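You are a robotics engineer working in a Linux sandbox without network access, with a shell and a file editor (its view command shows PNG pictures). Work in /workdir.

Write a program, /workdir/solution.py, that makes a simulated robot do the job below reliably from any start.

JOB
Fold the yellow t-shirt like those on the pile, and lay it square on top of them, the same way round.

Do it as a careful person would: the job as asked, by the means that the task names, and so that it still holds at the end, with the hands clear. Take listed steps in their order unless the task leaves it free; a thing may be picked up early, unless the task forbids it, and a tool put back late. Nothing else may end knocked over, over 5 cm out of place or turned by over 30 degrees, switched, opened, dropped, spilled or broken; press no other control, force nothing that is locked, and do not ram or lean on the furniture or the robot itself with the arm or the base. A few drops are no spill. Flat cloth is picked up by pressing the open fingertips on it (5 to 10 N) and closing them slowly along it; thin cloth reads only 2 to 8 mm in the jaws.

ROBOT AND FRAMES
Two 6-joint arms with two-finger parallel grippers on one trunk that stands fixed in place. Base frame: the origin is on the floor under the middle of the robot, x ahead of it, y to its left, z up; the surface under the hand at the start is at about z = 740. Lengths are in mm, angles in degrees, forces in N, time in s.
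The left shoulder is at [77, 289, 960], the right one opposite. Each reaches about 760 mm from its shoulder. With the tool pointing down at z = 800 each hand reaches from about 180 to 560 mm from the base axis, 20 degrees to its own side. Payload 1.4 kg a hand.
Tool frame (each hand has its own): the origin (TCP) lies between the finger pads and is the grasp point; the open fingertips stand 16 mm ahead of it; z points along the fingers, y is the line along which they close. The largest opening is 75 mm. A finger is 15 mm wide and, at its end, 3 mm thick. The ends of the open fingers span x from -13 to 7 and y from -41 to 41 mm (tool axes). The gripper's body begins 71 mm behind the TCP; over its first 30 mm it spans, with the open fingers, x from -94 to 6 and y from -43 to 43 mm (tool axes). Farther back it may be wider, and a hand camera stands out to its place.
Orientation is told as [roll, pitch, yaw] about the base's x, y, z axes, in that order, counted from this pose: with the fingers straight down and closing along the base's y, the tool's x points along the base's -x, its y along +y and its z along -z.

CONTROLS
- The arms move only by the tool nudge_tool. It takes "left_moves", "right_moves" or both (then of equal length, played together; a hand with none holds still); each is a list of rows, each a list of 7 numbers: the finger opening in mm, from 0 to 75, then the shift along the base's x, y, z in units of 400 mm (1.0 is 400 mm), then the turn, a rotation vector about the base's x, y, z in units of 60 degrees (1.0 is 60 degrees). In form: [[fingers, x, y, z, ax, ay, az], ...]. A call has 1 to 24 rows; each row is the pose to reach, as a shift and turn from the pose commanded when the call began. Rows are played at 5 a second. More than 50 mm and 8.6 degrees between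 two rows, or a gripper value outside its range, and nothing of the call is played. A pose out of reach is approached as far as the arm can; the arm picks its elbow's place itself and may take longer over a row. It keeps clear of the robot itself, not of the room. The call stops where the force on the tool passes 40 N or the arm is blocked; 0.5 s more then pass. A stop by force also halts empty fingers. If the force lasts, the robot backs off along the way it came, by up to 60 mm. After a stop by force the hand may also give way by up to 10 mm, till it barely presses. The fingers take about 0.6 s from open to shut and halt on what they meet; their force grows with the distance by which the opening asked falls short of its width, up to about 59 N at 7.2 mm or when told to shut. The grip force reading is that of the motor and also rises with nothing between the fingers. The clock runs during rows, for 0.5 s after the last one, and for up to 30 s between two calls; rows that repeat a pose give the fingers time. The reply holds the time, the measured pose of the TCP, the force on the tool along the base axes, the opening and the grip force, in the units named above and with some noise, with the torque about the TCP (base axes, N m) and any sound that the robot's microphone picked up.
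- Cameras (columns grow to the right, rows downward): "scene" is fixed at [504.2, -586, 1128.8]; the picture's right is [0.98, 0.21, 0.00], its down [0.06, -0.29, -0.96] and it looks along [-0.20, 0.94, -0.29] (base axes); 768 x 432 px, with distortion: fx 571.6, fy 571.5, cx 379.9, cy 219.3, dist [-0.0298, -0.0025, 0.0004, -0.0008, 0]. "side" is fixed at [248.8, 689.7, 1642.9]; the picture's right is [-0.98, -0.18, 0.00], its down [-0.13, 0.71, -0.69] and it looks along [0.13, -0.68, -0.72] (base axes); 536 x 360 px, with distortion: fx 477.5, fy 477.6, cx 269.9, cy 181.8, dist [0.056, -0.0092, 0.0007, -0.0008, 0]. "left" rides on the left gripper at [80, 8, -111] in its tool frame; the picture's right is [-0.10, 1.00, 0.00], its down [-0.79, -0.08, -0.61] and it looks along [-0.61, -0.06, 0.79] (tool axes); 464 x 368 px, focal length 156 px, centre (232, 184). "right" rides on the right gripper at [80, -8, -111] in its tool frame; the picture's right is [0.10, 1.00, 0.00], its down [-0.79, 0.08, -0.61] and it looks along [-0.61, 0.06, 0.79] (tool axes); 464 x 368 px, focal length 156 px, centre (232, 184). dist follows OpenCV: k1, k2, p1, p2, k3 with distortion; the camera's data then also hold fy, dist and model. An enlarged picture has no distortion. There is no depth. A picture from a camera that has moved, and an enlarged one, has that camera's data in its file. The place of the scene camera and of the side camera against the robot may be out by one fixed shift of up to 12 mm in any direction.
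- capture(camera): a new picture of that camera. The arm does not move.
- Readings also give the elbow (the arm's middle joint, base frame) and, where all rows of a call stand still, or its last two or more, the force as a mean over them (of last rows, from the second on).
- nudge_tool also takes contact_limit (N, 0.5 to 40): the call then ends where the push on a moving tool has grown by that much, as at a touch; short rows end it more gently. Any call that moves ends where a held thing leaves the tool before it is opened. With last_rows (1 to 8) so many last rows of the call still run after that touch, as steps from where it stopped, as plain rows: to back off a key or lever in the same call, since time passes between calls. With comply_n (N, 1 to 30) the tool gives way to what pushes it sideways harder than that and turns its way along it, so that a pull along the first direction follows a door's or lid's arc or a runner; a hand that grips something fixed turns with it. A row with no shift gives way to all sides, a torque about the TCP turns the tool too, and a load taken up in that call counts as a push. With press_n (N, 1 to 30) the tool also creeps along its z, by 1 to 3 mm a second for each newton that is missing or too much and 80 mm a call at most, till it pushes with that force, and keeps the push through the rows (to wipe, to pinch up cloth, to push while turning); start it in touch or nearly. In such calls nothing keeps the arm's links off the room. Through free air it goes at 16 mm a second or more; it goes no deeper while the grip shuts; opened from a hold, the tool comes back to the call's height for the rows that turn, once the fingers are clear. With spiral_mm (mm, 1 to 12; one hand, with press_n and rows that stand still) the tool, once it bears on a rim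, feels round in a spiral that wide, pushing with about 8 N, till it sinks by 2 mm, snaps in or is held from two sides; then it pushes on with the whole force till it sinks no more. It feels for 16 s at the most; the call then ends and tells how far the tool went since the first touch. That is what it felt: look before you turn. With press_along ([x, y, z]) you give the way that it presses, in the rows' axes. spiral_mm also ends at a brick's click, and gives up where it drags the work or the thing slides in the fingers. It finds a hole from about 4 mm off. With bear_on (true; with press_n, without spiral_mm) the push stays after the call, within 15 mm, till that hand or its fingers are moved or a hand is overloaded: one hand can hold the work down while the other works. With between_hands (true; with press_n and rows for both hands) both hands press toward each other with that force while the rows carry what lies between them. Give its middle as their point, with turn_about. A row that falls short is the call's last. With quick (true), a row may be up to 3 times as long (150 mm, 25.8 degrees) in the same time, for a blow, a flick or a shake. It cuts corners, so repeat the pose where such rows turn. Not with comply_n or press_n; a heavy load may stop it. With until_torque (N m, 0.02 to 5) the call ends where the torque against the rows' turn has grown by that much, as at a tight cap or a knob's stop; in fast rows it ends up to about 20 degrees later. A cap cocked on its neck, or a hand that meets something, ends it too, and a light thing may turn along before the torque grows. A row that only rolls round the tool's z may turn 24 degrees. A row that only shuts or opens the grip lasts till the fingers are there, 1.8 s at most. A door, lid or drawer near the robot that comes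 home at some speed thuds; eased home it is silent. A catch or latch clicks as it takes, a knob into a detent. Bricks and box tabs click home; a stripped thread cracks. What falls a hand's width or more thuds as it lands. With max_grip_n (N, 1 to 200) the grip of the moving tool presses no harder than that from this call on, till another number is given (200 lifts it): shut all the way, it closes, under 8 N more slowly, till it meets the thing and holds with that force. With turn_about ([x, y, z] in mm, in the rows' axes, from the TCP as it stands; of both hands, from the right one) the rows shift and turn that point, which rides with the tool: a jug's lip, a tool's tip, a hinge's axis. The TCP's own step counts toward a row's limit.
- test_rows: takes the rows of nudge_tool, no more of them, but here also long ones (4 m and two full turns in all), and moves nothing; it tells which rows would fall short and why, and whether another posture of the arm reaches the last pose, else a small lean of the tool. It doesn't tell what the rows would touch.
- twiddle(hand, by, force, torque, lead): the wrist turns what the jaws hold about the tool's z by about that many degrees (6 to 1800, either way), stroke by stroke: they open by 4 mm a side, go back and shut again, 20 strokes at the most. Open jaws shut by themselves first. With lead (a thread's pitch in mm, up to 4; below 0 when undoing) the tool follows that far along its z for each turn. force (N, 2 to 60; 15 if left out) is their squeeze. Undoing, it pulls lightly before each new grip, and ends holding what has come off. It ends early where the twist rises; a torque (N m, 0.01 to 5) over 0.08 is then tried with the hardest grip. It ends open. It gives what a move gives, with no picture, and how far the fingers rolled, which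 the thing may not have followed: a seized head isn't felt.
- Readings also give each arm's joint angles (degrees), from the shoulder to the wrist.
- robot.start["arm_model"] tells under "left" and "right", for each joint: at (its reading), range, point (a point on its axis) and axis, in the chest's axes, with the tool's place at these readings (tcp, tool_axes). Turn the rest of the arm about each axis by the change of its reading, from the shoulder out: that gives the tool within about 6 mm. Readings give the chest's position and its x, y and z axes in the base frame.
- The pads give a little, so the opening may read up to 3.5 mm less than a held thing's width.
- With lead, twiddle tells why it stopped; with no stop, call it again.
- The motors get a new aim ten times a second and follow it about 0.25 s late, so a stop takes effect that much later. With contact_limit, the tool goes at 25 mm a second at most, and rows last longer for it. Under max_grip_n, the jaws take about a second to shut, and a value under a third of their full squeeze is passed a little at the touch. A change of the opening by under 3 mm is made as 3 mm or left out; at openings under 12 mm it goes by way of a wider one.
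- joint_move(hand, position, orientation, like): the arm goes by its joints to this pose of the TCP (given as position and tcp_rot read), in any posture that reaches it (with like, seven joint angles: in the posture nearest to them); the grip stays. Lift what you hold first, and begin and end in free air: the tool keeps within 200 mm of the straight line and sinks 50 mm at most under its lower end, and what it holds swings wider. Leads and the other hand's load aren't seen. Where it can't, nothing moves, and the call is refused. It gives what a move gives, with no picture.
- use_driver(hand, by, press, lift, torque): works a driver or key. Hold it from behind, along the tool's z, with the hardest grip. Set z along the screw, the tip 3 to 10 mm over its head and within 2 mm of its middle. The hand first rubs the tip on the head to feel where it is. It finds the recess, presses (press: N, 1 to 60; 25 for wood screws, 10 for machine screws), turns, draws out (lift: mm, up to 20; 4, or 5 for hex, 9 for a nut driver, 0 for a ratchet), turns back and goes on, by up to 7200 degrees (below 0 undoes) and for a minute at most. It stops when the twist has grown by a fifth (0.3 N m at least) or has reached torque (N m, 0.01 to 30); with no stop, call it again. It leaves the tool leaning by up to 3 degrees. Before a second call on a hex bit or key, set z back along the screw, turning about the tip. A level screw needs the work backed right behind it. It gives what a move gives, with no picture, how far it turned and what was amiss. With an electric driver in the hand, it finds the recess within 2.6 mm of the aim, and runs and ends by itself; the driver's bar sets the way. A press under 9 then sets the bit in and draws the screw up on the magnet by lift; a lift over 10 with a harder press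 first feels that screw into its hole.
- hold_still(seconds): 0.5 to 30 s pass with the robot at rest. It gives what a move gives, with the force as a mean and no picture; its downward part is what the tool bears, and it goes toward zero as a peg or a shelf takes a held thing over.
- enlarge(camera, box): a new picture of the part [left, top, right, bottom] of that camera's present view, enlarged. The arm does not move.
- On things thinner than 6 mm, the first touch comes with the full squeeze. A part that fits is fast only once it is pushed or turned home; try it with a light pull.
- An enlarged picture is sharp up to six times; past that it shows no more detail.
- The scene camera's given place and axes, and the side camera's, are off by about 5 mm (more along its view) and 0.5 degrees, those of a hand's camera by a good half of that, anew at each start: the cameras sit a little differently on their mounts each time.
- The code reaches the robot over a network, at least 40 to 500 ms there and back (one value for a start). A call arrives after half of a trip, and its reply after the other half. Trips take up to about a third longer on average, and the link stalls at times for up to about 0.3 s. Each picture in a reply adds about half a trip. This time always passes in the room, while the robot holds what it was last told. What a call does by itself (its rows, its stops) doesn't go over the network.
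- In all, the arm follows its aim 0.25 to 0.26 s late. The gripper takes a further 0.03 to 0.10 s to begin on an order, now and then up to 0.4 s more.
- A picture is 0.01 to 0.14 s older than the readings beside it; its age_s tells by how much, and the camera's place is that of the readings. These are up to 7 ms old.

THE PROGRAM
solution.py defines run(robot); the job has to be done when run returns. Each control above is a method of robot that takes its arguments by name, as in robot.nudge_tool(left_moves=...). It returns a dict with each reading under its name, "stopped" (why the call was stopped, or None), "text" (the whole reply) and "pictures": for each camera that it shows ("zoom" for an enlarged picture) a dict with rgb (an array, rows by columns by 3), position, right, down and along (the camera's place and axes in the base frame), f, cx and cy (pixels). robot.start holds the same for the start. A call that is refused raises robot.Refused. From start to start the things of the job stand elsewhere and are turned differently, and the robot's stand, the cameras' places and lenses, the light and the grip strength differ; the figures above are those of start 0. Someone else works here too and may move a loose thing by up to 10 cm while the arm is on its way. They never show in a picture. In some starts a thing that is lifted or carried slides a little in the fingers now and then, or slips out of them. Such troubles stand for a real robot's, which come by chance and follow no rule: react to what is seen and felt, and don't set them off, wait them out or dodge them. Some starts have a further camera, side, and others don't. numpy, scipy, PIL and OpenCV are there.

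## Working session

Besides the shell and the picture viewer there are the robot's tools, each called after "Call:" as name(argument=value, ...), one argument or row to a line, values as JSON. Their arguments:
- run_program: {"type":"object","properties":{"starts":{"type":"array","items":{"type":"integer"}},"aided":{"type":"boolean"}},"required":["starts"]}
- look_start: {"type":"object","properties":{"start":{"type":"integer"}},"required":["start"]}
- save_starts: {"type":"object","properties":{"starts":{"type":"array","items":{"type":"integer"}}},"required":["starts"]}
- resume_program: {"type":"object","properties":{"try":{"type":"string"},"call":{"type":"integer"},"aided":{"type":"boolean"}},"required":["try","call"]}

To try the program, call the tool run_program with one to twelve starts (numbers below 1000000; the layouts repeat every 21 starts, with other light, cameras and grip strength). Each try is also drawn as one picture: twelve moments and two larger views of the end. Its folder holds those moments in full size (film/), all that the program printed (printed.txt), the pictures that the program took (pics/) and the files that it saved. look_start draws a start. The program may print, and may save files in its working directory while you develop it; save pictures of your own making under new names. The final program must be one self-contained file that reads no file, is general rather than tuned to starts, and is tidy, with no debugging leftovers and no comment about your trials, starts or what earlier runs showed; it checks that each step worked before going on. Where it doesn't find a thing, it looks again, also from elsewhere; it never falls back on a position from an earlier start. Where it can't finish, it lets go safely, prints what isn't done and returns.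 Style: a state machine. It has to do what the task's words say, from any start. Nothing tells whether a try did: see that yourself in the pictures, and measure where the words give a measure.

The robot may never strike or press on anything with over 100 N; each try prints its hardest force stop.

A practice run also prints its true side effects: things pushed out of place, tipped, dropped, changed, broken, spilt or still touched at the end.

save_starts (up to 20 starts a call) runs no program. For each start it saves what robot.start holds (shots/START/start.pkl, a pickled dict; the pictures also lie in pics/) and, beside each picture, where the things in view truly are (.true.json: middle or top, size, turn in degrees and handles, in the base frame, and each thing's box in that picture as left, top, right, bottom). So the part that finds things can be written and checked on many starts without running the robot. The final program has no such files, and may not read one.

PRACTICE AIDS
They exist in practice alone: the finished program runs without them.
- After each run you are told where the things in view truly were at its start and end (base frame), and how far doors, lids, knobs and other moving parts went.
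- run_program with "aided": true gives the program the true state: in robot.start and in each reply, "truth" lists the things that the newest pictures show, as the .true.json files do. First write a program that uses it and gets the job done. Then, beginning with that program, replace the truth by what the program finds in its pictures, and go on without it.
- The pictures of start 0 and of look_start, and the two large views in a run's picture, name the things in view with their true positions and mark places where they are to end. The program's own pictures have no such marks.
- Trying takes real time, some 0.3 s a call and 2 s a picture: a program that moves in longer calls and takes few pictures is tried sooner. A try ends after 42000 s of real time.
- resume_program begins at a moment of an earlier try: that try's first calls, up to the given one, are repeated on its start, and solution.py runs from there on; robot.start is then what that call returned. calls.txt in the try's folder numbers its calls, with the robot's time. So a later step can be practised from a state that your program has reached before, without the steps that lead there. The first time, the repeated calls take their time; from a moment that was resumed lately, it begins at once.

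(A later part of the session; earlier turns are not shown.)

```bash
cd /workdir; cat dev/plan.py
```

```text
# ------------------------------------------------------------ hand postures

class Unfinished(Exception):
    """The job cannot go on."""


def clear(poses, room=3.0, gap=30.0, trunk=25.0):
    """Whether the hands can take these poses without meeting a joint limit, the trunk or each other."""
    if any(joint_room(h, p.tip, p.rot) < room for h, p in poses.items()):
        return False
    balls = [body_balls(h, p.tip, p.rot) for h, p in poses.items()]
    return min(map(crossbar_gap, balls)) > trunk and (len(balls) < 2 or arms_gap(*balls) > gap)


def reaching(hand, tip, rot, gap, push=0.0):
    return Pose(tip, in_reach(hand, tip, rot), gap, push)


def raised(hand, pose, height):
    return reaching(hand, pose.tip + height * UP, pose.rot, pose.gap)


def level(hand, tip, yaw, gap, forward=0.0):
    """The reachable pose nearest to this yaw and lean that has both fingertips equally low."""
    options = [(turn, more) for turn in range(-48, 49, 4) for more in range(0, 45, 4)]
    for turn, more in sorted(options, key=lambda o: 2 * o[0] ** 2 + o[1] ** 2):
        if joint_room(hand, tip, facing(yaw + turn, forward + more)) >= 4:
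            return Pose(tip, facing(yaw + turn, forward + more), gap)
    raise Unfinished("the cloth is out of reach")


def overlooking(hand, xy, swing=0.0):
    """A pose from which the hand's camera looks down on a place."""
    yaw = heading_of(xy - SHOULDER[hand][:2]) + swing
    return reaching(hand, above(xy - 25 * axes(yaw)[0], 260), facing(yaw), 75.0)


# ------------------------------------------------------- pushing the pile

PUSH_HEIGHT = 14.0
PILE_CORNERS = PILE_HALF * np.array([[1, 1], [1, -1], [-1, -1], [-1, 1]])


@dataclass(frozen=True)
class Push:
    """A push square to one side of the pile, or astride a corner, which takes it along an arc."""
    start: Frame
    direction: float
    chord: float
    turn: float

    def frame(self, t):
        way = axes(self.start.heading + self.direction + self.turn * t / 2)[0]
        part = t * np.sinc(self.turn * t / 360) / np.sinc(self.turn / 360)
        return Frame(self.start.origin + way * self.chord * part, self.start.heading + self.turn * t)

    def pose(self, t, back=0.0):
        """The straight edges of the right hand's fingers at the lower shirt, leaning in under it where they can."""
        side = Frame(self.frame(t).origin, self.frame(t).heading + self.direction)
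        corners = side.local(self.frame(t).at(*PILE_CORNERS.T))
        ahead, left = corners[corners[:, 0].argmin()]
        if self.direction % 90:
            tip = above(side.at(ahead + 32 - back, left), PUSH_HEIGHT)
        else:
            tip = above(side.at(ahead - 5 - back, np.clip(-100 * self.turn / self.chord, -35, 35)), PUSH_HEIGHT)
        poses = (Pose(tip, facing(side.heading + 180, -lean), 75.0) for lean in (12, 6, 0, -5) + (-10, -15) * (back > 0))
        return next((p for p in poses if clear({"right": p}, room=5)), None)

    def path(self, near_edge, steps):
        """Poses from before the touch to after it; None if the hand or the pile cannot go that way."""
        if min(self.frame(t).at(*PILE_CORNERS.T)[:, 0].min() for t in (0.35, 0.7, 1)) < near_edge:
            return None
        stations = [(0, 56 if self.direction % 90 else 40)] + [(t, 0) for t in np.linspace(0, 1, steps + 1)] + [(1, 22)]
        poses = list(takewhile(bool, (self.pose(t, back) for t, back in stations)))
        return poses if len(poses) == len(stations) else None


def shortest(direction, turn):
    """The shortest push that turns the pile so far without the fingers slipping."""
    return np.maximum(20, np.abs(np.radians(turn)) * np.where(direction % 90 > 0, 160, 115))


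def push_pairs(start, goal):
    """Ways to the goal by one or two pushes, the best first, each with its cost."""
    sides, needed = np.array([0.0, 90, 180, 270, 315]), wrap(goal.heading - start.heading)
    side1, side2, turn1, chord1, short = (g.ravel() for g in np.meshgrid(
        sides, np.r_[sides, np.nan], np.arange(-80, 81, 8.0), np.arange(20, 330, 10.0), [0, -8, 8, -20, 20]))
    single = np.isnan(side2)
    turn2 = np.where(single, 0, needed - turn1 - short)
    rest = goal.origin - start.origin - (axes(start.heading + side1 + turn1 / 2)[0] * chord1).T
    way2 = axes(start.heading + turn1 + np.nan_to_num(side2) + turn2 / 2)[0].T
    chord2 = np.where(single, 0, np.maximum((rest * way2).sum(1), shortest(side2, turn2)))
    cost = (np.hypot(np.linalg.norm(rest - way2 * chord2[:, None], axis=1) / 10, (needed - turn1 - turn2) / 5)
            + 1.5 * ~single + (chord1 + chord2) / 200)
    possible = (chord1 >= shortest(side1, turn1)) & (np.abs(turn2) <= 80) & ~(single & (short != 0))
    for i in np.flatnonzero(possible)[np.argsort(cost[possible])]:
        first = Push(start, side1[i], chord1[i], turn1[i])
        yield cost[i], [first] if single[i] else [first, Push(first.frame(1), side2[i], chord2[i], turn2[i])]


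def next_push(start, goal):
    """The first push of the best way that the hand can make, and its path."""
    staying = np.hypot(np.linalg.norm(goal.origin - start.origin) / 10, wrap(goal.heading - start.heading) / 5)
    near_edge = min(185, goal.at(*PILE_CORNERS.T)[:, 0].min() - 15)
    possible = {}
    for cost, (first, *others) in islice(push_pairs(start, goal), 6000):
        if cost > staying:
            break
        key = first.direction, first.chord, first.turn
        if key not in possible:
            possible[key] = first.path(near_edge, 2)
        if possible[key] and all(push.path(near_edge, 2) for push in others) and (path := first.path(near_edge, 8)):
            return first, path
    raise Unfinished("found no way to push the pile")


# ------------------------------------------------------------------ folding

HALVING_PLACE = Frame(np.array([428.0, 243.0]), -52.0)   # where the fold line is laid, collar ahead
FOLDING_PLACE = Frame(np.array([443.0, -189.0]), -70.0)  # where both hands reach all of the pile
PILE_TOP = 42.0
HALVING_GRIP = 145.0
INWARD = {"left": 0.0, "right": 16.0}
GRIP_MIDDLE, GRIP_SPREAD, SIDE_GRIP = -22.0, 70.0, -88.0
APART = {"left": 36.0, "right": 15.0}
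MOST_ROLL = 52.0
# The hands' way over the pile as (ahead, left, height, lean): down to the left spreads the shirt's left side on it,
# down to the right folds the front over that.
LAY_DOWN = (20, -35, 346, 25), (20, -88, 335, 25), (20, 5, 248, 23), (13, 98, 162, 22)
FOLD_OVER = (11, 71, 151, 18), (8, 8, 99, 15), (4, -45, 44, 15), (2, -81, 12, 15)
LIFT_OFF = (6, -40, 90, 15), (12, -5, 200, 20), (20, -15, 300, 25)
UNDER_WRIST = 13.0  # the lean at which dragging fingertips cannot wedge


def middle_grips(shirt):
    """Where the open shirt is pinched: on its fold line, near either side."""
    return {h: level(h, above(shirt.at(0, SIDE[h] * HALVING_GRIP), 2), shirt.heading + 90, 40.0, INWARD[h] * 1.4)
            for h in HANDS}


def side_grips(halved):
    """Where the halved shirt is pinched: at either end of the line that becomes its right edge."""
    return {h: level(h, above(halved.at(GRIP_MIDDLE - SIDE[h] * GRIP_SPREAD, SIDE_GRIP), 4), halved.heading + yaw, 56.0, APART[h])
            for h, yaw in zip(HANDS, (0, 180))}


def astride(line, spread, height, lean, inward=1.0):
    """Both hands on the fold line of the open shirt, closed, leaning toward its collar."""
    return {h: reaching(h, above(line.at(0, SIDE[h] * spread), height),
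                        leaned(facing(line.heading + 90, INWARD[h] * inward), axes(line.heading)[0], lean), 0.0)
            for h in HANDS}


def face_to_face(line, spread, height, lean):
    """Both hands along a line, the left one behind; it rolls about the line for reach, which leaves the cloth flat."""
    def pose(hand, angle):
        rot = leaned(facing(line.heading + 90 - SIDE[hand] * 90, APART[hand]), axes(line.heading)[1], angle)
        return above(line.at(-SIDE[hand] * spread, 0), height), rot

    roll = next((angle for angle in np.arange(lean, MOST_ROLL, 3) if joint_room("left", *pose("left", angle)) > 5), MOST_ROLL)
    return {"left": reaching("left", *pose("left", roll), 0.0), "right": reaching("right", *pose("right", lean), 0.0)}


def halving(shirt, spread):
    """Lifts the shirt by its middle, turns it and sets it down backward, so that the hem ends under the collar."""
    top = HALVING_PLACE.shifted(270)
    lift = [(shirt, height, 0) for height in (40, 130, 245)]
    swing = [(shirt.toward(top, t), 248, 15 * t) for t in (0.25, 0.5, 0.75, 1)]
    lay = [(HALVING_PLACE.shifted(ahead), height, lean, ahead / 230)
           for ahead, height, lean in ((230, 205, 22), (120, 110, 22), (30, 35, 14), (0, 12, 8))]
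    return [[astride(line, spread, *posture) for line, *posture in leg] for leg in (lift, swing, lay)]


def hoisting(line, spread):
    """Lifts the halved shirt by its right side till it hangs free."""
    return [face_to_face(line.shifted(0, left), spread, height, lean)
            for left, height, lean in ((12, 40, 0), (37, 130, 5), (47, 230, 12), (52, 355, 25))]


def bringing(line, pile, spread):
    """Takes the hanging shirt over the pile."""
    ahead, left, height, lean = LAY_DOWN[0]
    over = pile.shifted(GRIP_MIDDLE + ahead, left)
    return [face_to_face(line.shifted(0, 52).toward(over, t), spread, PILE_TOP + height, lean) for t in (0.15, 0.5, 0.8)]


def over_pile(pile, spread, stations):
    return [face_to_face(pile.shifted(GRIP_MIDDLE + ahead, left), spread, PILE_TOP + height, lean)
            for ahead, left, height, lean in stations]


def drawing(start, goal):
    """Open fingertips in the middle of the pile's top."""
    turn = wrap(goal.heading - start.heading)
    return [{"right": level("right", above(start.toward(goal, t).origin, PILE_TOP), turn * (t - 0.5), 75.0, UNDER_WRIST)}
            for t in np.linspace(0, 1, 7)]


def turning(start, goal):
    """Closed fingertips far apart on the pile's top."""
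    turn, stations = wrap(goal.heading - start.heading), []
    for t in np.linspace(0, 1, 7):
        line = Frame(start.toward(goal, t).origin, 90 + turn * (t - 0.5))
        tips = {h: above(line.at(SIDE[h] * 76, 0), PILE_TOP) for h in HANDS}
        stations.append({h: reaching(h, tip, leaned(facing(heading_of(tip - SHOULDER[h]), UNDER_WRIST), line.origin - tip[:2], 12), 0.0)
                         for h, tip in tips.items()})
    return stations


def sliding(pile):
    """The hands' paths for the next move of the bare pile toward the folding place, and where it takes the pile."""
    distance = np.linalg.norm(pile.origin - FOLDING_PLACE.origin)
    if distance < 50:
        return by_hand(turning(pile, FOLDING_PLACE)), FOLDING_PLACE
    most = np.degrees(distance / 200)
    goal = Frame(FOLDING_PLACE.origin, pile.heading + np.clip(wrap(FOLDING_PLACE.heading - pile.heading), -most, most))
    return by_hand(drawing(pile, goal)), goal


def route(hand, start, goal, height):
    """Up to the height, across by the joints and down to the goal."""
    ends = [raised(hand, p, max(TABLE + height - p.tip[2], 0)) for p in (start, goal)]
    first, last = (joints_for(hand, p.tip, p.rot) for p in ends)
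    return [Pose(*links(hand, first + (last - first) * t)[3:], start.gap + (goal.gap - start.gap) * t)
            for t in np.linspace(0, 1, 7)] + [goal]


def by_hand(stations):
    return {h: [station[h] for station in stations] for h in stations[0]}
```

```bash
cd /workdir; cat dev/see.py
```

```text
# ------------------------------------------------------------------ shapes

class Pattern:
    """A flat shape's outline and printed dots in its own frame (ahead = toward the collar)."""

    def __init__(self, name, half_outline, dots, height, enough, fit_to=("outline", "dots"), firm=(np.inf, np.inf)):
        self.name, self.enough, self.fit_to = name, enough, fit_to
        half = np.array(half_outline, float)
        self.outline = np.vstack([half, half[::-1] * [1, -1]])
        self.dots, self.height, self.firm = np.array(dots, float), height, firm
        self.radius = np.linalg.norm(half, axis=1).max()

    def to_outline(self, points):
        """Distance to the outline, negative inside."""
        sides = np.roll(self.outline, -1, 0) - self.outline
        rel = points[:, None] - self.outline
        along = np.clip((rel * sides).sum(-1) / np.maximum((sides * sides).sum(-1), 1e-9), 0, 1)
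        distance = np.linalg.norm(rel - along[..., None] * sides, axis=-1).min(1)
        spans = (rel[..., 1] > 0) != (rel[..., 1] > sides[:, 1])
        ahead = (rel[..., 0] * sides[:, 1] - rel[..., 1] * sides[:, 0]) * sides[:, 1] < 0
        return np.where((spans & ahead).sum(1) % 2, -distance, distance)

    def to_dots(self, points):
        return (np.linalg.norm(points[:, None] - self.dots[:, :2], axis=-1) - self.dots[:, 2]).min(1)

    def distance(self, points):
        """Distance to the yellow part, negative inside."""
        distances = {"outline": self.to_outline(points), "dots": -self.to_dots(points)}
        return np.max([distances[part] for part in self.fit_to], axis=0)

    def expected(self, points):
        """+1 where the shape is yellow, below 0 on its dots and just outside it."""
        outside = self.to_outline(points)
        dots = self.to_dots(points)
        return np.where(dots < 0, -4.0, np.where(outside < 0, 1.0 + 2 * (dots < 12), -1.0 * (outside < 30)))

    def covers(self, frame, places):
        """Which of a grid of places lie under or right beside the shape."""
        return self.to_outline(frame.local(places).reshape(-1, 2)).reshape(places.shape[:-1]) < 12

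    def keeps_shape(self, points):
        """Which points lie in the part that does not crumple."""
        return np.all(np.abs(points) < self.firm, axis=1)


FOLD_AT = 220.0
SHIRT_EDGE = np.array([[0, 166.3], [262, 165.3], [247, 203.7], [336, 260], [391, 165.7], [432, 64.6],
                       [442, 55.6], [431.5, 31], [428.3, 0]])
SHIRT_DOTS = np.array([[279.7, 24.2, 33.3], [305.7, -23.6, 23.7], [258.4, -32.8, 15.0], [331.6, 15.4, 11.7]])
HALF_LENGTH = (442 - FOLD_AT) / 2
HALVED_EDGE = np.vstack([[FOLD_AT, 166], [262, 166], [300, 215], [345, 215], SHIRT_EDGE[4:]])
PILE_HALF = np.array([114.5, 94.5])
PILE_EDGE = [[-116, 0], [-113, 70], [-101, 88], [84, 91], [95, 61], [105, 51], [97, 27], [94, 0]]
STACK_EDGE = [[-115, 0], [-115, 70], [-108, 92], [88, 92], [100, 61], [109, 52], [102, 27], [99, 0]]
FLAT = Pattern("shirt", SHIRT_EDGE - [FOLD_AT, 0], SHIRT_DOTS - [FOLD_AT, 0, 0], 3.0, 0.8)
HALVED = Pattern("halved shirt", HALVED_EDGE - [FOLD_AT + HALF_LENGTH, 0], SHIRT_DOTS - [FOLD_AT + HALF_LENGTH, 0, 0],
                 12.0, 0.5, firm=[150, 115])
PILE = Pattern("pile", PILE_EDGE, SHIRT_DOTS - [332.5, -1.5, 0], 33.0, 0.8)
STACK = Pattern("pile", STACK_EDGE, HALVED.dots, 55.0, 0.35, fit_to=["outline"])
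PRINT = Pattern("print", STACK_EDGE, HALVED.dots, 66.0, 0.5, fit_to=["dots"])


# ------------------------------------------------------------------ vision

class View:
    """A hand camera's picture, sorted into yellow cloth, the robot's dark parts and the rest."""

    def __init__(self, hand, picture, pose):
        self.hand, self.position = hand, np.array(picture["position"], float)
        joints, self.sag = reading_error(hand, pose.tip, pose.rot, (self.position - pose.tip) @ pose.rot)
        self.effects = np.hstack([joints, block_diag(pose.rot, pose.rot)])
        self.axes = np.column_stack([picture["right"], picture["down"], picture["along"]])
        self.focal, self.centre = picture["f"], np.array([picture["cx"], picture["cy"]]) - 0.5
        rgb = cv2.GaussianBlur(np.asarray(picture["rgb"], np.float32), (0, 0), 0.7)
        red, green, blue = np.moveaxis(rgb, -1, 0)
        tint, light = np.minimum(red, 1.2 * green) - blue, rgb.max(-1)
        core = ndimage.binary_opening((tint > 0.42 * light + 6) & (green > 0.62 * red))
        high, low = ndimage.maximum_filter(tint * core, 7), np.minimum(ndimage.minimum_filter(tint, 7), 0)
        self.tint = (tint - low) / np.maximum(high - low, 1) * ndimage.binary_dilation(core, iterations=3)
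        self.yellow = core | (self.tint > 0.5)
        usual = np.median(light[core]) if core.any() else 120.0
        self.dark = ndimage.binary_dilation((light < 0.45 * usual) & ~self.yellow, iterations=2)
        self.edges, self.outward = self.border()

    def camera(self, error):
        """Place and axes of the camera, given its turn and shift from the reading."""
        turn, shift = np.split(error + self.sag, 2)
        return self.position + shift, Rotation.from_rotvec(turn, degrees=True).as_matrix() @ self.axes

    def ground(self, camera, pixels, height):
        position, turn = camera
        rays = np.column_stack([(pixels - self.centre) / self.focal, np.ones(len(pixels))]) @ turn.T
        return position[:2] + rays[:, :2] * (TABLE + height - position[2]) / np.minimum(rays[:, 2:], -0.05)

    def evidence(self, camera, xy, height):
        """For a grid of places: +1 where the picture shows yellow, -1 where it does not, 0 where it cannot tell."""
        position, turn = camera
        local = (np.dstack([xy, np.full(xy.shape[:2], TABLE + height)]) - position) @ turn
        pixels = np.clip(self.centre + self.focal * local[..., :2] / np.maximum(local[..., 2:], 1e-3), -9, 9999)
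        picture = np.where(self.yellow, 1, np.where(self.dark, 0, -1)).astype(np.float32)
        return cv2.remap(picture, pixels.astype(np.float32), None, cv2.INTER_LINEAR)

    def border(self):
        """Pixels, to a fraction, where the cloth ends on something other than the robot, and the way out of it."""
        points, slopes = [], [ndimage.gaussian_filter(self.tint, 1.0, order) for order in ((0, 1), (1, 0))]
        for down, right in ((1, 0), (0, 1)):
            rows, cols = np.nonzero(np.diff(self.yellow, axis=right))
            a, b = self.tint[rows, cols], self.tint[rows + down, cols + right]
            good = ((a > 0.5) != (b > 0.5)) & ~self.dark[rows, cols] & ~self.dark[rows + down, cols + right]
            rows, cols, part = rows[good], cols[good], (0.5 - a[good]) / (b - a)[good]
            points.append(np.column_stack([cols + part * right, rows + part * down] + [-s[rows, cols] for s in slopes]))
        return np.hsplit(np.vstack(points), 2)

    def places(self, pattern, x, pixels):
        """Pixels in the pattern's frame; x holds that frame, the camera's turn and shift, and the edges' blur."""
        return Frame(x[:2], x[2]).local(self.ground(self.camera(x[3:9]), pixels, pattern.height))

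    def edges_near(self, pattern, x, gate):
        local = self.places(pattern, x, self.edges)
        close = np.flatnonzero((np.abs(pattern.distance(local)) < gate) & pattern.keeps_shape(local))
        return close[::len(close) // 250 + 1]

    def misfit(self, pattern, x, gate):
        """For each edge point near the pattern: its weighted miss in pixels, and how that changes with x."""
        close = self.edges_near(pattern, x, gate)
        pixels, outward = self.edges[close], self.outward[close]
        miss, *beside = (pattern.distance(self.places(pattern, x, pixels + d)) for d in ([0, 0], [0.3, 0], [0, 0.3]))
        rise = (np.array(beside) - miss).T / 0.3
        per_pixel = np.maximum(np.linalg.norm(rise, axis=1), 0.7)
        alike = (rise * outward).sum(1) > 0.6 * per_pixel * np.linalg.norm(outward, axis=1)
        weight = 0.6 * alike / np.sqrt(1 + (miss / np.maximum(gate / 5, 0.5 * per_pixel)) ** 2)
        slopes = [(pattern.distance(self.places(pattern, x + d, pixels)) - miss) / 0.02 for d in 0.02 * np.eye(9, 10)]
        return (np.array([miss - x[9] * per_pixel, *slopes, -per_pixel]) * weight / per_pixel).T

    def agreement(self, pattern, x):
        misses = pattern.distance(self.places(pattern, x, self.edges[self.edges_near(pattern, x, 25)]))
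        return np.mean(np.abs(misses) < 5) if len(misses) > 60 else 0.0


def grid(first, second):
    return np.dstack(np.meshgrid(first, second, indexing="ij"))


class Eyes:
    """Finds the shapes in the hand cameras' pictures and learns how far each arm is off its readings."""

    CELL = 6.0
    TABLE_GRID = grid(np.arange(0, 1000, CELL), np.arange(-850, 750, CELL))
    USUAL_ERRORS = [0.35, 0.35, 0.35, 2, 2, 2, 0.3, 0.3, 0.1, 2.3, 2.3, 2]  # joints, turn and shift of the camera

    def __init__(self):
        self.errors, self.certainty = np.zeros((2, 12)), np.diag(1 / np.tile(self.USUAL_ERRORS, 2))

    def camera(self, view):
        return view.camera(view.effects @ self.errors[HANDS.index(view.hand)])

    def search(self, views, pattern, guess=None, covered=None):
        """The pose at which the pattern suits any one of the pictures best, and how well (1 at most)."""
        reach = np.ceil((pattern.radius + 30) / self.CELL)
        cells = grid(*2 * [np.arange(-reach, reach + 1) * self.CELL])
        maps = [v.evidence(self.camera(v), self.TABLE_GRID, pattern.height) for v in views]
        if covered is not None:
            maps = [np.where(covered(self.TABLE_GRID), np.minimum(m, 0), m) for m in maps]
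        best = None, -1.0
        for heading in np.arange(-180, 180, 8) if guess is None else guess.heading + np.arange(-48, 49, 4):
            stencil = pattern.expected(Frame(np.zeros(2), heading).local(cells).reshape(-1, 2))
            stencil = (stencil / np.abs(stencil).sum()).reshape(cells.shape[:2]).astype(np.float32)
            for evidence in maps:
                scores = cv2.filter2D(evidence, -1, stencil, borderType=cv2.BORDER_CONSTANT)
                if scores.max() > best[1]:
                    best = Frame(self.TABLE_GRID.reshape(-1, 2)[scores.argmax()], float(heading)), scores.max()
        return best

    def fit(self, views, pattern, frame):
        """Fits the pattern to the cloth's edges; returns its pose and the best picture's share of edges that agree."""
        own = np.tile([0.3, 0.3, 0.3, 1.5, 1.5, 1 + pattern.height / 6, 0.4], len(views))
        prior = block_diag(np.eye(3) / 100, self.certainty, np.diag(1 / own))
        x = start = np.r_[frame.origin, frame.heading, self.errors.ravel(), 0 * own]
        maps = np.zeros((len(views), 10, len(x)))
        for i, view in enumerate(views):
            maps[i, :3, :3] = np.eye(3)
            maps[i, 3:9, 3:27] = np.kron(np.eye(2)[HANDS.index(view.hand)], view.effects)
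            maps[i, 3:, 27 + 7 * i:34 + 7 * i] = np.eye(7)
        for gate in (40, 35, 30, 25, 18, 12, 8, 8):
            misfits = [view.misfit(pattern, m @ x, gate) for view, m in zip(views, maps)]
            slopes = np.vstack([prior] + [misfit[:, 1:] @ m for misfit, m in zip(misfits, maps)])
            misses = np.concatenate([prior @ (x - start)] + [misfit[:, 0] for misfit in misfits])
            x = x - np.linalg.lstsq(slopes, misses, rcond=None)[0]
        agreement = max(view.agreement(pattern, m @ x) for view, m in zip(views, maps))
        if pattern is FLAT and agreement > pattern.enough:
            spread = np.linalg.inv(slopes.T @ slopes)[3:27, 3:27]
            self.errors, self.certainty = x[3:27].reshape(2, 12), np.linalg.cholesky(np.linalg.inv(spread)).T
        return Frame(x[:2], wrap(x[2])), agreement

    def overhang(self, view, frame):
        """How far yellow cloth stands out beyond a pile that lies at this frame."""
        cells = grid(*2 * [np.arange(-200.0, 201.0, 2.0)])
        yellow = view.evidence(self.camera(view), frame.at(cells[..., 0], cells[..., 1]), STACK.height) > 0
        return (np.abs(cells) - PILE_HALF).max(-1)[ndimage.binary_opening(yellow, iterations=2)].max(initial=-99)
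```

```bash
cd /workdir; cat dev/dbg.py dev/e12.py dev/sm.py dev/pv.py dev/lg.sh dev/fake.py dev/mk.sh; cat dev/e10.py
```

```text
import time,pickle,traceback
np.set_printoptions(precision=0,suppress=True,linewidth=170)
T0=[time.time()]
def note(*a):
    with open('log.txt','a') as f: print(*a,file=f)
PILES=np.array([(457,-405),(476,-457),(332,-359),(376,-317),(360,-301),(550,-377),(316,-347),(428,-309),(451,-327),(427,-303),(432,-445),(538,-248),(451,-305),(383,-449),(449,-394),(482,-487),(342,-310),(463,-368),(407,-446),(473,-472),(442,-390)])
def layout(robot):
    ts=sorted([t for t in robot.start.get('truth',[]) if t['name'].startswith('folded')],key=lambda t:t['centre'][2])
    return int(np.argmin(np.linalg.norm(PILES-ts[0]['centre'][:2],axis=1))) if ts else 0
def fs(F): return 'None' if F is None else '(%.0f %.0f %.0f)'%(*F.origin,F.heading)
def rel(F,T): return '(%.0f %.0f %.0f)'%(*T.local(F.origin),wrap(F.heading-T.heading))
class Spy:
    def __init__(s,robot): s.r=robot; s.start=robot.start; s.Refused=robot.Refused; s.truth=robot.start.get('truth',[]); s.n=0; s.pics=0
    def __getattr__(s,k):
        def call(**kw):
            r=getattr(s.r,k)(**kw); s.n+=1
            if k=='capture' and 'truth' in r: s.truth=r['truth']
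            if k=='nudge_tool' and (r['stopped'] or 'out of reach' in r['text']): note('STOP',s.n,[l[:400] for l in r['text'].split('\n') if not l.startswith(('left_','right_','chest','time','truth'))],*[(h,r[h+'_position'],r[h+'_ft_force'],r[h+'_joint angles']) for h in HANDS if h+'_moves' in kw],len(list(kw.values())[0]))
            return r
        return call
class Debug(Job):
    def log(s,tag,hands=HANDS):
        A=s.arms; t=time.time(); L=A.reading
        note(f'- {tag} #{s.robot.n} t={L["time"]} w{t-T0[0]:.0f}',*[f"| {h[0]} {A.tip(h)} e{A.tip(h)-A.pose[h].tip} F{np.array(L.get(h+'_mean force',L[h+'_ft_force']))} g{A.opening(h)}" for h in hands]); T0[0]=t
    def slabs(s,F):
        ts=sorted([t for t in s.robot.truth if t['name'].startswith('folded')],key=lambda t:t['centre'][2])
        return [Frame(np.array(t['centre'][:2]),F.heading+wrap(2*((t['yaw']+180)%180-90-F.heading))/2) for t in ts]
    def cloth(s):
        ts=[t for t in s.robot.truth if t['name']=='yellow t-shirt']; return ts[-1] if ts else None
    def locate(s,pattern,views,guess=None,covered=None):
        fit,search=s.eyes.fit,s.eyes.search; got=[]
        s.eyes.fit=lambda *a:(got.append(fit(*a)),got[-1])[1]; s.eyes.search=lambda *a:(got.append(search(*a)),got[-1])[1]
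        F=Job.locate(s,pattern,views,guess,covered); s.eyes.fit,s.eyes.search=fit,search
        out=[f'see {pattern.name} #{s.robot.n}',fs(F),' '.join('%.2f'%g[1] for g in got)]
        if F and guess: out+=['moved',rel(F,guess)]
        t=s.cloth()
        if F and pattern in (PILE,STACK): out+=['true',*[rel(T,F) for T in s.slabs(F)]]
        if F and t and pattern in (FLAT,HALVED): out+=['corners',F.local(np.array(t['own_corners'])).ravel(),'neck',F.local(t['neck']),'top',t['top_z']]
        if pattern is FLAT: out+=[np.array2string(s.eyes.errors[:,3:6].ravel(),precision=1)]
        note(*out); return F
    def press(s,goals,push): Job.press(s,goals,push); s.log('pressed',goals)
    def let_go(s,hands,gap): s.log('opening',hands); Job.let_go(s,hands,gap)
    def pinch(s,goals,least): r=Job.pinch(s,goals,least); s.log('pinched',goals); return r
    def recover(s,state,trouble):
        note('TROUBLE',state.__name__,repr(trouble)[:160],[f'{f.name}:{f.lineno}' for f in traceback.extract_tb(trouble.__traceback__)]); return Job.recover(s,state,trouble)
    def go(s):
        try: s.run()
        except Exception as e: note('FAILED',repr(e),[f'{f.name}:{f.lineno}' for f in traceback.extract_tb(e.__traceback__)])
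    def plan_view(s,view,F,name,z=60):
        cells=grid(np.arange(175,-175,-1.),np.arange(175,-175,-1.)); pos,turn=s.eyes.camera(view)
        loc=(np.dstack([F.at(cells[...,0],cells[...,1]),np.full(cells.shape[:2],TABLE+z)])-pos)@turn
        o=cv2.remap(view.rgb,(view.centre+view.focal*loc[...,:2]/loc[...,2:]).astype(np.float32),None,cv2.INTER_CUBIC)[:,:,::-1]
        o=np.clip(o*1.2,0,255).astype(np.uint8).copy()
        for T in s.slabs(F)[-1:] or [F]: cv2.polylines(o,[(175-F.local(T.at(*PILE_CORNERS.T)))[:,::-1].round().astype(np.int32)],True,(255,120,0),1)
        cv2.imwrite(name+'.png',o)
    def view(s,hand,reply):
        v=Job.view(s,hand,reply); v.rgb=np.asarray(reply['pictures'][hand]['rgb'],np.uint8); return v
def _named(n):
    def f(s): note('==',n); return getattr(Job,n)(s)
    f.__name__=n; return f
for _n in ('survey','grip_shirt','halve','draw_pile','grip_halved','fold_onto_pile','inspect','return_pile','park'): setattr(Debug,_n,_named(_n))
_next_push=next_push
def next_push(a,b):
    t=time.time(); r=_next_push(a,b); p=r and r[0]; note('push',p and f'{p.direction:.0f}/{p.chord:.0f}/{p.turn:.0f}','%.1fs'%(time.time()-t)); return r
def keep(s,name):
    d={k:v for k,v in s.__dict__.items() if k not in ('robot','arms','eyes')}
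    pickle.dump((s.robot.n,{k:(('F',v.origin,v.heading) if isinstance(v,Frame) else v) for k,v in d.items() if k!='trail'},s.eyes.errors,s.eyes.certainty,[{h:tuple(p.__dict__.values()) for h,p in q.items()} for q in (s.arms.pose,s.arms.sent)],s.arms.lead,s.robot.truth),open(name+'.pkl','wb')); note('KEEP',name,s.robot.n)
def restore(s,f):
    s.robot.n,d,s.eyes.errors,s.eyes.certainty,ps,s.arms.lead,s.robot.truth=pickle.load(open(f,'rb'))
    s.__dict__.update({k:(Frame(*v[1:]) if isinstance(v,tuple) and v[0]=='F' else v) for k,v in d.items()})
    s.arms.pose,s.arms.sent=[{h:Pose(*p) for h,p in q.items()} for q in ps]; s.arms.offsets=dict(zip(HANDS,s.eyes.errors[:,:6]))
class Try(Debug):
    def stage(s,name):
        s.robot.capture(camera='side' ); t=s.cloth(); T=s.slabs(s.pile)[-1]
        P=lambda p:np.r_[T.local(np.array(p)),p[2]-782]; oc=t['own_corners']
        note('ST',name,'L',P(s.arms.tip('left')),'R',P(s.arms.tip('right')),'hemL',P(oc[0]),'slvL',P(oc[3]),'neck',P(t['neck']),'c',P(t['centre']),'hemR',P(oc[1]),'slvR',P(oc[2]))
    def grip_halved(s):
        keep(s,"halved"); return Debug.grip_halved(s)
    def shape(s,n):
        s.robot.capture(camera='scene'); t=s.cloth(); T=s.slabs(s.pile)[-1]
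        note('V',n,'own',T.local(np.array(t['own_corners'])).ravel(),'cor',T.local(np.array(t['corners'])).ravel(),'neck',T.local(t['neck']),t['centre'][2],t['top_z'],s.arms.opening('left'),s.arms.opening('right'))
    def fold_onto_pile(s):
        keep(s,'pinched'); spread=s.spread(); go=lambda S,step:s.carry(over_pile(s.pile,spread,S),step)
        s.carry(hoisting(s.grip_line,spread),28); s.carry(bringing(s.grip_line,s.pile,spread),25)
        go(LAY_DOWN,22); go(FOLD_OVER,20); s.shape(0); go(LIFT_OFF,25); go(LAY_DOWN[:2],22); s.stage('a'); go(LAY_DOWN[2:],22); go(FOLD_OVER,16); s.shape(1)
        s.laid=True; s.let_go(HANDS,24)
        return s.inspect
    def inspect(s):
        pile=s.pile; v=s.find_pile(); seen=s.pile; s.pile=pile; t=s.cloth(); T=s.slabs(pile)[-1]
        R,a=s.eyes.fit(v,PRINT,seen); s.plan_view(v[0],pile,'fold')
        note('ON','pile err',rel(pile,T),'stack',rel(seen,T),'print',rel(R,T),'%.2f'%a,'over %.0f'%s.eyes.overhang(v[0],T),'own',T.local(np.array(t['own_corners'])).ravel(),'cor',T.local(np.array(t['corners'])).ravel(),'neck',T.local(t['neck']),'c',T.local(t['centre']),t['centre'][2],'top',t['top_z'])
def run(robot):
    note(layout(robot)); J=Try(Spy(robot)); J.go(); J.log('end')
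import re,glob,sys,numpy as np
np.set_printoptions(precision=0,suppress=True,linewidth=200)
def nums(s): return np.array([float(x) for x in re.findall(r'-?\d+\.?\d*',s)])
f=lambda a:' '.join('%4d'%x for x in np.round(a))
rows=[]
print('    gapL/R  |  hang: L, Rz, hem, slv                        | print        ag over | corners FR FL RL RR                    | neck    slvRz top')
for run in sys.argv[1:]:
  for d in sorted(glob.glob(f'/workdir/runs/{run}_start*'),key=lambda s:int(s.split('start')[-1])):
    L=open(d+'/log.txt').read().split('\n')
    for l in L:
        if l.startswith(('TROUBLE','FAILED','STOP')): print('   ',l[:170])
    try:
        n=nums([l for l in L if l.startswith('ST a')][-1]).reshape(-1,3)
        pin=[l for l in L if l.startswith('- pinched')]; g=[nums(p)[-1] for p in pin[-1].split('|')[1:]] if pin else [0,0]
        o=nums([l for l in L if l.startswith('ON')][-1])
    except IndexError: continue
    r=np.r_[n[0],n[1][2],n[2],n[3][:2],o[6:9],o[9]*100,o[10],o[19:27],o[27:29],o[-1]]; rows.append(r)
    print(d.split('start')[-1].rjust(3),'%.1f %.1f'%tuple(g),'|',f(r[:9]),'|',f(r[9:14]),'|',f(r[14:22]),'|',f(r[22:]))
for n,r in (('mean',np.mean(rows,0)),('sd',np.std(rows,0))): print(n.ljust(11),'|',f(r[:9]),'|',f(r[9:14]),'|',f(r[14:22]),'|',f(r[22:]))
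import cv2,glob,numpy as np,sys,os
# pv.py run cols names...
run,cols=sys.argv[1],int(sys.argv[2]); ims=[]
for d in sorted(glob.glob(f'/workdir/runs/{run}_start*'),key=lambda s:int(s.split('start')[-1])):
    for n in sys.argv[3:]:
        for f in sorted(glob.glob(f'{d}/{n}.png')):
            o=cv2.imread(f); cv2.putText(o,d.split('start')[-1]+' '+os.path.basename(f)[:-4]+' '+open(d+'/log.txt').readline()[:44].replace(' ','').strip(),(3,13),0,.42,(0,0,255),1); ims.append(o)
while len(ims)%cols: ims.append(ims[0]*0)
cv2.imwrite('/workdir/dev/t.png',np.vstack([np.hstack(ims[i:i+cols]) for i in range(0,len(ims),cols)]))
#!/bin/bash
# lg.sh run regex [width]
for d in $(ls -d /workdir/runs/$1_start* | sort -V); do [ -f $d/log.txt ] || continue; echo "## ${d##*start} $(head -1 $d/log.txt | cut -c1-60)"; grep -E "$2" $d/log.txt | sed 's/\. / /g; s/\.\]/]/g; s/  */ /g; s/\[ /[/g' | cut -c1-${3:-230}; done
"""dry run of the job: kinematic fake robot with perfect vision"""
import sys,pickle,json,glob,os,numpy as np
for f in ('core','see','plan','job'): exec(open(f'/workdir/dev/{f}.py').read())
src=open('/workdir/dev/cal.py').read(); exec(src[src.index('def things'):src.index('CAM=')])
H=HANDS; SEEN=set(); Rot=Rotation
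class Fake:
    class Refused(Exception): pass
    def __init__(s,i):
        s.start=pickle.load(open(f'/workdir/shots/{i}/start.pkl','rb')); s.i=i; s.st=dict(s.start); s.worst=np.full(4,999.)
        s.p={h:np.array(s.st[h+'_position']) for h in H}; s.R={h:from_rpy(s.st[h+'_tcp_rot']) for h in H}
    def nudge_tool(s,left_moves=None,right_moves=None,**kw):
        M={h:m for h,m in (('left',left_moves),('right',right_moves)) if m}
        p0=dict(s.p); R0=dict(s.R); worst=np.full(4,999.)
        for k in range(len(next(iter(M.values())))):
            for h,m in M.items():
                r=m[k]; p=p0[h]+400*np.array(r[1:4]); R=Rot.from_rotvec(60*np.array(r[4:]),degrees=True).as_matrix()@R0[h]
                assert np.linalg.norm(p-s.p[h])<=50 and np.degrees(Rot.from_matrix(R@s.R[h].T).magnitude())<=8.6 and 0<=r[0]<=75
                s.p[h]=p; s.R[h]=R; s.st[h+'_finger_gap']=max(r[0],4)
            T={h:s.p[h]+16*s.R[h][:,2] for h in H}; B={h:body_balls(h,T[h],s.R[h]) for h in H}
            worst=np.minimum(worst,[joint_room(h,T[h],s.R[h]) for h in H]+[min(crossbar_gap(B[h]) for h in B),arms_gap(B['left'],B['right'])])
            s.st['time']+=.2
        s.st['time']+=.75; s.worst=np.minimum(s.worst,worst)
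        if min(worst[:2])<-5 or worst[2]<19 or worst[3]<22:
            import traceback; k=' '.join(f.name+':'+str(f.lineno) for f in traceback.extract_stack()[2:-3][:3])
            if k not in SEEN: SEEN.add(k); print('\n!!!',s.i,worst.round(),*[s.p[h].round() for h in H],k)
        for h in s.p:
            s.st[h+'_position']=list(s.p[h]); s.st[h+'_tcp_rot']=list(np.round(Rot.from_matrix(s.R[h]@np.diag([-1,1,-1.])).as_euler('xyz',degrees=True),1))
        return dict(s.st,stopped=None,text='')
class Blind(Job):
    def look(s,*h): return []
    def view(s,*a): return None
    def locate(s,pattern,views,guess=None,covered=None): return flat_truth(s.robot.i).shifted(FOLD_AT) if pattern is FLAT else guess
if __name__=='__main__':
    for i in sys.argv[1:]:
        f=Fake(int(i)); J=Blind(f); J.eyes.search=lambda *a:(pile_truth(f.i),1); st=J.survey
        try:
            while st: st=st()
        except Exception as e:
            import traceback; print('\nFAILED',i,repr(e),[f'{f.name}:{f.lineno}' for f in traceback.extract_tb(e.__traceback__)])
        print(i,round(f.st['time']),f.worst.round(),end='; ')
#!/bin/sh
cat "$@" > /workdir/solution.py; python3 -m py_compile /workdir/solution.py; date
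#      lead        top hr  end lean pat
VAR={0:((10,5,2),108,162,-76,15,0),1:((25,12,2),108,162,-76,15,1),2:((40,20,2),108,162,-76,15,0),
     3:((10,5,2),108,162,-76,27,1),4:((25,12,2),108,162,-76,27,0),5:((40,20,2),108,162,-76,27,1),
     6:((25,25,2),100,170,-76,15,0),8:((25,0,2),100,170,-76,15,1),11:((25,12,2),115,150,-76,15,0),
     13:((25,12,2),100,170,-76,27,1),15:((25,12,2),95,162,-70,27,0),19:((25,12,2),108,162,-82,27,0)}
class Try(Debug):
    def outside(s):
        for c in ('scene','side'):
            if c in s.robot.start['pictures']: s.robot.capture(camera=c)
    def measure(s,name):
        pile=s.pile; v=s.find_pile(); seen=s.pile; s.pile=pile; t=s.cloth(); T=s.slabs(pile)[-1]
        R,a=s.eyes.fit(v,PRINT,seen); s.plan_view(v[0],pile,name)
        note('ON',name,'pile err',rel(pile,T),'stack',rel(seen,T),'print',rel(R,T),'%.2f'%a,'over %.0f'%s.eyes.overhang(v[0],T),T.local(np.array(t['own_corners'])).ravel(),'neck',T.local(t['neck']),'centre',T.local(t['centre']),t['centre'][2],'top',t['top_z'])
        s.outside()
    def inspect(s):
        note('== inspect',fs(s.pile)); s.measure('fold')
        if s.pat:
            g=face_to_face(s.pile.shifted(-5,-68),70,PILE_TOP+10,0,60.0)
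            s.travel({h:raised(h,p,70) for h,p in g.items()}); s.press(g,4)
            s.arms.move({h:[p,raised(h,p,70)] for h,p in g.items()},step=20); s.measure('patted')
        return s.return_pile
def run(robot):
    global LEAD,TURN_AT,END_AT,END_LEAN
    V=VAR[layout(robot)]; note(V); LEAD=V[0]; TURN_AT=V[1:3]; END_AT,END_LEAN=V[3:5]
    J=Try(Spy(robot)); J.pat=V[5]; J.go(); J.log('end')
    for T in J.slabs(J.pile)[-1:]: note('END',fs(T),rel(T,J.home or T))
```

Call:
run_program(
  starts=[5,11,4,20,15,0,2,3,6,9],
  aided=true,
)

```text
start 5: the program ran to its end; ended at 148 s after 57 calls; force stops 0; side effects: tee pile was pushed out of place; picture: runs/027_start5/film.png
truly, at the start (base frame, mm): yellow t-shirt middle [492.0, 46.0, 742.0], its own corners (two of the hem, then the upper outer ends) [[278.0, 235.0, 742.0], [245.0, -96.0, 742.0], [581.0, -216.0, 743.0], [631.0, 286.0, 743.0]], the middle of its top edge [694.0, 26.0, 742.0], 100% lying open; folded yellow t-shirt middle [551.0, -382.0, 771.0], turned -108.0 degrees; folded yellow t-shirt middle [550.0, -377.0, 750.0], turned -110.0 degrees
truly, at the end (base frame, mm): yellow t-shirt middle [434.0, -195.0, 794.0], its own corners (two of the hem, then the upper outer ends) [[465.0, -274.0, 783.0], [441.0, -310.0, 783.0], [484.0, -209.0, 791.0], [391.0, -223.0, 783.0]], the middle of its top edge [472.0, -297.0, 786.0], 28% lying open; folded yellow t-shirt middle [435.0, -205.0, 771.0], turned -154.0 degrees; folded yellow t-shirt middle [435.0, -203.0, 750.0], turned -156.0 degrees

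start 11: the program ran to its end; ended at 157 s after 57 calls; force stops 0; side effects: tee pile was pushed out of place; picture: runs/027_start11/film.png
truly, at the start (base frame, mm): yellow t-shirt middle [507.0, 160.0, 742.0], its own corners (two of the hem, then the upper outer ends) [[230.0, 227.0, 742.0], [355.0, -81.0, 742.0], [708.0, -31.0, 742.0], [518.0, 437.0, 742.0]], the middle of its top edge [695.0, 236.0, 742.0], 100% lying open; folded yellow t-shirt middle [539.0, -257.0, 771.0], turned -78.0 degrees; folded yellow t-shirt middle [538.0, -248.0, 750.0], turned -81.0 degrees
truly, at the end (base frame, mm): yellow t-shirt middle [422.0, -189.0, 794.0], its own corners (two of the hem, then the upper outer ends) [[448.0, -274.0, 783.0], [421.0, -306.0, 783.0], [474.0, -193.0, 791.0], [380.0, -226.0, 783.0]], the middle of its top edge [461.0, -292.0, 784.0], 27% lying open; folded yellow t-shirt middle [422.0, -194.0, 771.0], turned -152.0 degrees; folded yellow t-shirt middle [421.0, -191.0, 750.0], turned -154.0 degrees

start 4: the program ran to its end; ended at 139 s after 65 calls; force stops 0; side effects: tee pile was pushed out of place; picture: runs/027_start4/film.png
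truly, at the start (base frame, mm): yellow t-shirt middle [501.0, 123.0, 742.0], its own corners (two of the hem, then the upper outer ends) [[299.0, 324.0, 742.0], [246.0, -5.0, 742.0], [575.0, -144.0, 743.0], [654.0, 354.0, 743.0]], the middle of its top edge [701.0, 91.0, 742.0], 100% lying open; folded yellow t-shirt middle [365.0, -300.0, 771.0], turned -57.0 degrees; folded yellow t-shirt middle [360.0, -301.0, 750.0], turned -59.0 degrees
truly, at the end (base frame, mm): yellow t-shirt middle [428.0, -190.0, 794.0], its own corners (two of the hem, then the upper outer ends) [[452.0, -272.0, 783.0], [416.0, -289.0, 786.0], [482.0, -203.0, 791.0], [395.0, -238.0, 783.0]], the middle of its top edge [467.0, -291.0, 785.0], 27% lying open; folded yellow t-shirt middle [424.0, -192.0, 771.0], turned -154.0 degrees; folded yellow t-shirt middle [422.0, -189.0, 750.0], turned -154.0 degrees

start 20: the program ran to its end; ended at 160 s after 57 calls; force stops 0; side effects: tee pile was pushed out of place; picture: runs/027_start20/film.png
truly, at the start (base frame, mm): yellow t-shirt middle [463.0, -2.0, 742.0], its own corners (two of the hem, then the upper outer ends) [[190.0, 80.0, 742.0], [298.0, -235.0, 742.0], [654.0, -203.0, 743.0], [488.0, 273.0, 743.0]], the middle of its top edge [655.0, 64.0, 742.0], 100% lying open; folded yellow t-shirt middle [444.0, -389.0, 771.0], turned -95.0 degrees; folded yellow t-shirt middle [442.0, -390.0, 750.0], turned -97.0 degrees
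truly, at the end (base frame, mm): yellow t-shirt middle [437.0, -204.0, 795.0], its own corners (two of the hem, then the upper outer ends) [[471.0, -289.0, 783.0], [434.0, -306.0, 783.0], [486.0, -218.0, 794.0], [396.0, -233.0, 782.0]], the middle of its top edge [468.0, -305.0, 789.0], 27% lying open; folded yellow t-shirt middle [437.0, -203.0, 771.0], turned -154.0 degrees; folded yellow t-shirt middle [437.0, -199.0, 750.0], turned -156.0 degrees

start 15: the program ran to its end; ended at 151 s after 58 calls; force stops 0; side effects: tee pile was pushed out of place; picture: runs/027_start15/film.png
truly, at the start (base frame, mm): yellow t-shirt middle [515.0, -30.0, 742.0], its own corners (two of the hem, then the upper outer ends) [[267.0, 111.0, 742.0], [303.0, -220.0, 742.0], [656.0, -268.0, 743.0], [602.0, 234.0, 743.0]], the middle of its top edge [717.0, -8.0, 742.0], 100% lying open; folded yellow t-shirt middle [484.0, -490.0, 771.0], turned -69.0 degrees; folded yellow t-shirt middle [482.0, -487.0, 750.0], turned -71.0 degrees
truly, at the end (base frame, mm): yellow t-shirt middle [434.0, -192.0, 796.0], its own corners (two of the hem, then the upper outer ends) [[461.0, -276.0, 783.0], [445.0, -314.0, 783.0], [486.0, -196.0, 797.0], [407.0, -230.0, 782.0]], the middle of its top edge [465.0, -289.0, 791.0], 27% lying open; folded yellow t-shirt middle [437.0, -199.0, 771.0], turned -154.0 degrees; folded yellow t-shirt middle [436.0, -196.0, 750.0], turned -156.0 degrees

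start 0: the program ran to its end; ended at 167 s after 65 calls; force stops 0; side effects: tee pile was pushed out of place; picture: runs/027_start0/film.png
truly, at the start (base frame, mm): yellow t-shirt middle [469.0, 71.0, 742.0], its own corners (two of the hem, then the upper outer ends) [[229.0, 225.0, 742.0], [247.0, -107.0, 742.0], [597.0, -175.0, 743.0], [571.0, 329.0, 743.0]], the middle of its top edge [672.0, 82.0, 742.0], 100% lying open; folded yellow t-shirt middle [460.0, -406.0, 771.0], turned -65.0 degrees; folded yellow t-shirt middle [457.0, -405.0, 750.0], turned -67.0 degrees
truly, at the end (base frame, mm): yellow t-shirt middle [421.0, -161.0, 799.0], its own corners (two of the hem, then the upper outer ends) [[351.0, -197.0, 783.0], [454.0, -151.0, 788.0], [475.0, -202.0, 789.0], [390.0, -217.0, 782.0]], the middle of its top edge [471.0, -285.0, 783.0], 28% lying open; folded yellow t-shirt middle [433.0, -194.0, 771.0], turned -153.0 degrees; folded yellow t-shirt middle [433.0, -190.0, 750.0], turned -153.0 degrees

start 2: the program ran to its end; ended at 170 s after 65 calls; force stops 0; side effects: tee pile was pushed out of place; picture: runs/027_start2/film.png
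truly, at the start (base frame, mm): yellow t-shirt middle [509.0, 69.0, 742.0], its own corners (two of the hem, then the upper outer ends) [[323.0, 285.0, 742.0], [245.0, -38.0, 742.0], [562.0, -203.0, 743.0], [679.0, 288.0, 743.0]], the middle of its top edge [706.0, 22.0, 742.0], 100% lying open; folded yellow t-shirt middle [335.0, -360.0, 771.0], turned -66.0 degrees; folded yellow t-shirt middle [332.0, -359.0, 750.0], turned -68.0 degrees
truly, at the end (base frame, mm): yellow t-shirt middle [423.0, -183.0, 795.0], its own corners (two of the hem, then the upper outer ends) [[436.0, -255.0, 783.0], [420.0, -279.0, 788.0], [482.0, -203.0, 794.0], [387.0, -217.0, 783.0]], the middle of its top edge [468.0, -285.0, 784.0], 27% lying open; folded yellow t-shirt middle [428.0, -193.0, 771.0], turned -154.0 degrees; folded yellow t-shirt middle [427.0, -190.0, 750.0], turned -156.0 degrees

start 3: the program ran to its end; ended at 144 s after 65 calls; force stops 0; side effects: tee pile was pushed out of place; picture: runs/027_start3/film.png
truly, at the start (base frame, mm): yellow t-shirt middle [546.0, 49.0, 742.0], its own corners (two of the hem, then the upper outer ends) [[313.0, 213.0, 742.0], [317.0, -120.0, 742.0], [664.0, -202.0, 743.0], [658.0, 302.0, 743.0]], the middle of its top edge [749.0, 51.0, 742.0], 100% lying open; folded yellow t-shirt middle [378.0, -323.0, 771.0], turned -71.0 degrees; folded yellow t-shirt middle [376.0, -317.0, 750.0], turned -74.0 degrees
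truly, at the end (base frame, mm): yellow t-shirt middle [420.0, -190.0, 797.0], its own corners (two of the hem, then the upper outer ends) [[429.0, -270.0, 783.0], [410.0, -254.0, 797.0], [473.0, -201.0, 801.0], [385.0, -209.0, 783.0]], the middle of its top edge [467.0, -289.0, 785.0], 27% lying open; folded yellow t-shirt middle [426.0, -194.0, 771.0], turned -153.0 degrees; folded yellow t-shirt middle [425.0, -191.0, 750.0], turned -155.0 degrees

start 6: the program ran to its end; ended at 145 s after 57 calls; force stops 0; side effects: tee pile was pushed out of place; picture: runs/027_start6/film.png
truly, at the start (base frame, mm): yellow t-shirt middle [480.0, 128.0, 742.0], its own corners (two of the hem, then the upper outer ends) [[249.0, 295.0, 742.0], [248.0, -38.0, 742.0], [594.0, -125.0, 743.0], [595.0, 380.0, 743.0]], the middle of its top edge [683.0, 127.0, 742.0], 100% lying open; folded yellow t-shirt middle [318.0, -354.0, 771.0], turned -73.0 degrees; folded yellow t-shirt middle [316.0, -347.0, 750.0], turned -75.0 degrees
truly, at the end (base frame, mm): yellow t-shirt middle [435.0, -199.0, 796.0], its own corners (two of the hem, then the upper outer ends) [[445.0, -286.0, 783.0], [449.0, -308.0, 783.0], [482.0, -204.0, 797.0], [397.0, -234.0, 783.0]], the middle of its top edge [484.0, -303.0, 793.0], 27% lying open; folded yellow t-shirt middle [435.0, -199.0, 771.0], turned -151.0 degrees; folded yellow t-shirt middle [433.0, -195.0, 750.0], turned -153.0 degrees

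start 9: the program ran to its end; ended at 154 s after 57 calls; force stops 0; side effects: tee pile was pushed out of place; picture: runs/027_start9/film.png
truly, at the start (base frame, mm): yellow t-shirt middle [472.0, 26.0, 742.0], its own corners (two of the hem, then the upper outer ends) [[209.0, 136.0, 742.0], [284.0, -188.0, 742.0], [641.0, -194.0, 743.0], [527.0, 298.0, 743.0]], the middle of its top edge [670.0, 72.0, 742.0], 100% lying open; folded yellow t-shirt middle [426.0, -308.0, 771.0], turned -86.0 degrees; folded yellow t-shirt middle [427.0, -303.0, 750.0], turned -89.0 degrees
truly, at the end (base frame, mm): yellow t-shirt middle [428.0, -198.0, 796.0], its own corners (two of the hem, then the upper outer ends) [[454.0, -294.0, 783.0], [445.0, -303.0, 783.0], [464.0, -197.0, 791.0], [396.0, -245.0, 783.0]], the middle of its top edge [465.0, -296.0, 797.0], 26% lying open; folded yellow t-shirt middle [431.0, -200.0, 771.0], turned -150.0 degrees; folded yellow t-shirt middle [430.0, -197.0, 750.0], turned -152.0 degrees
```

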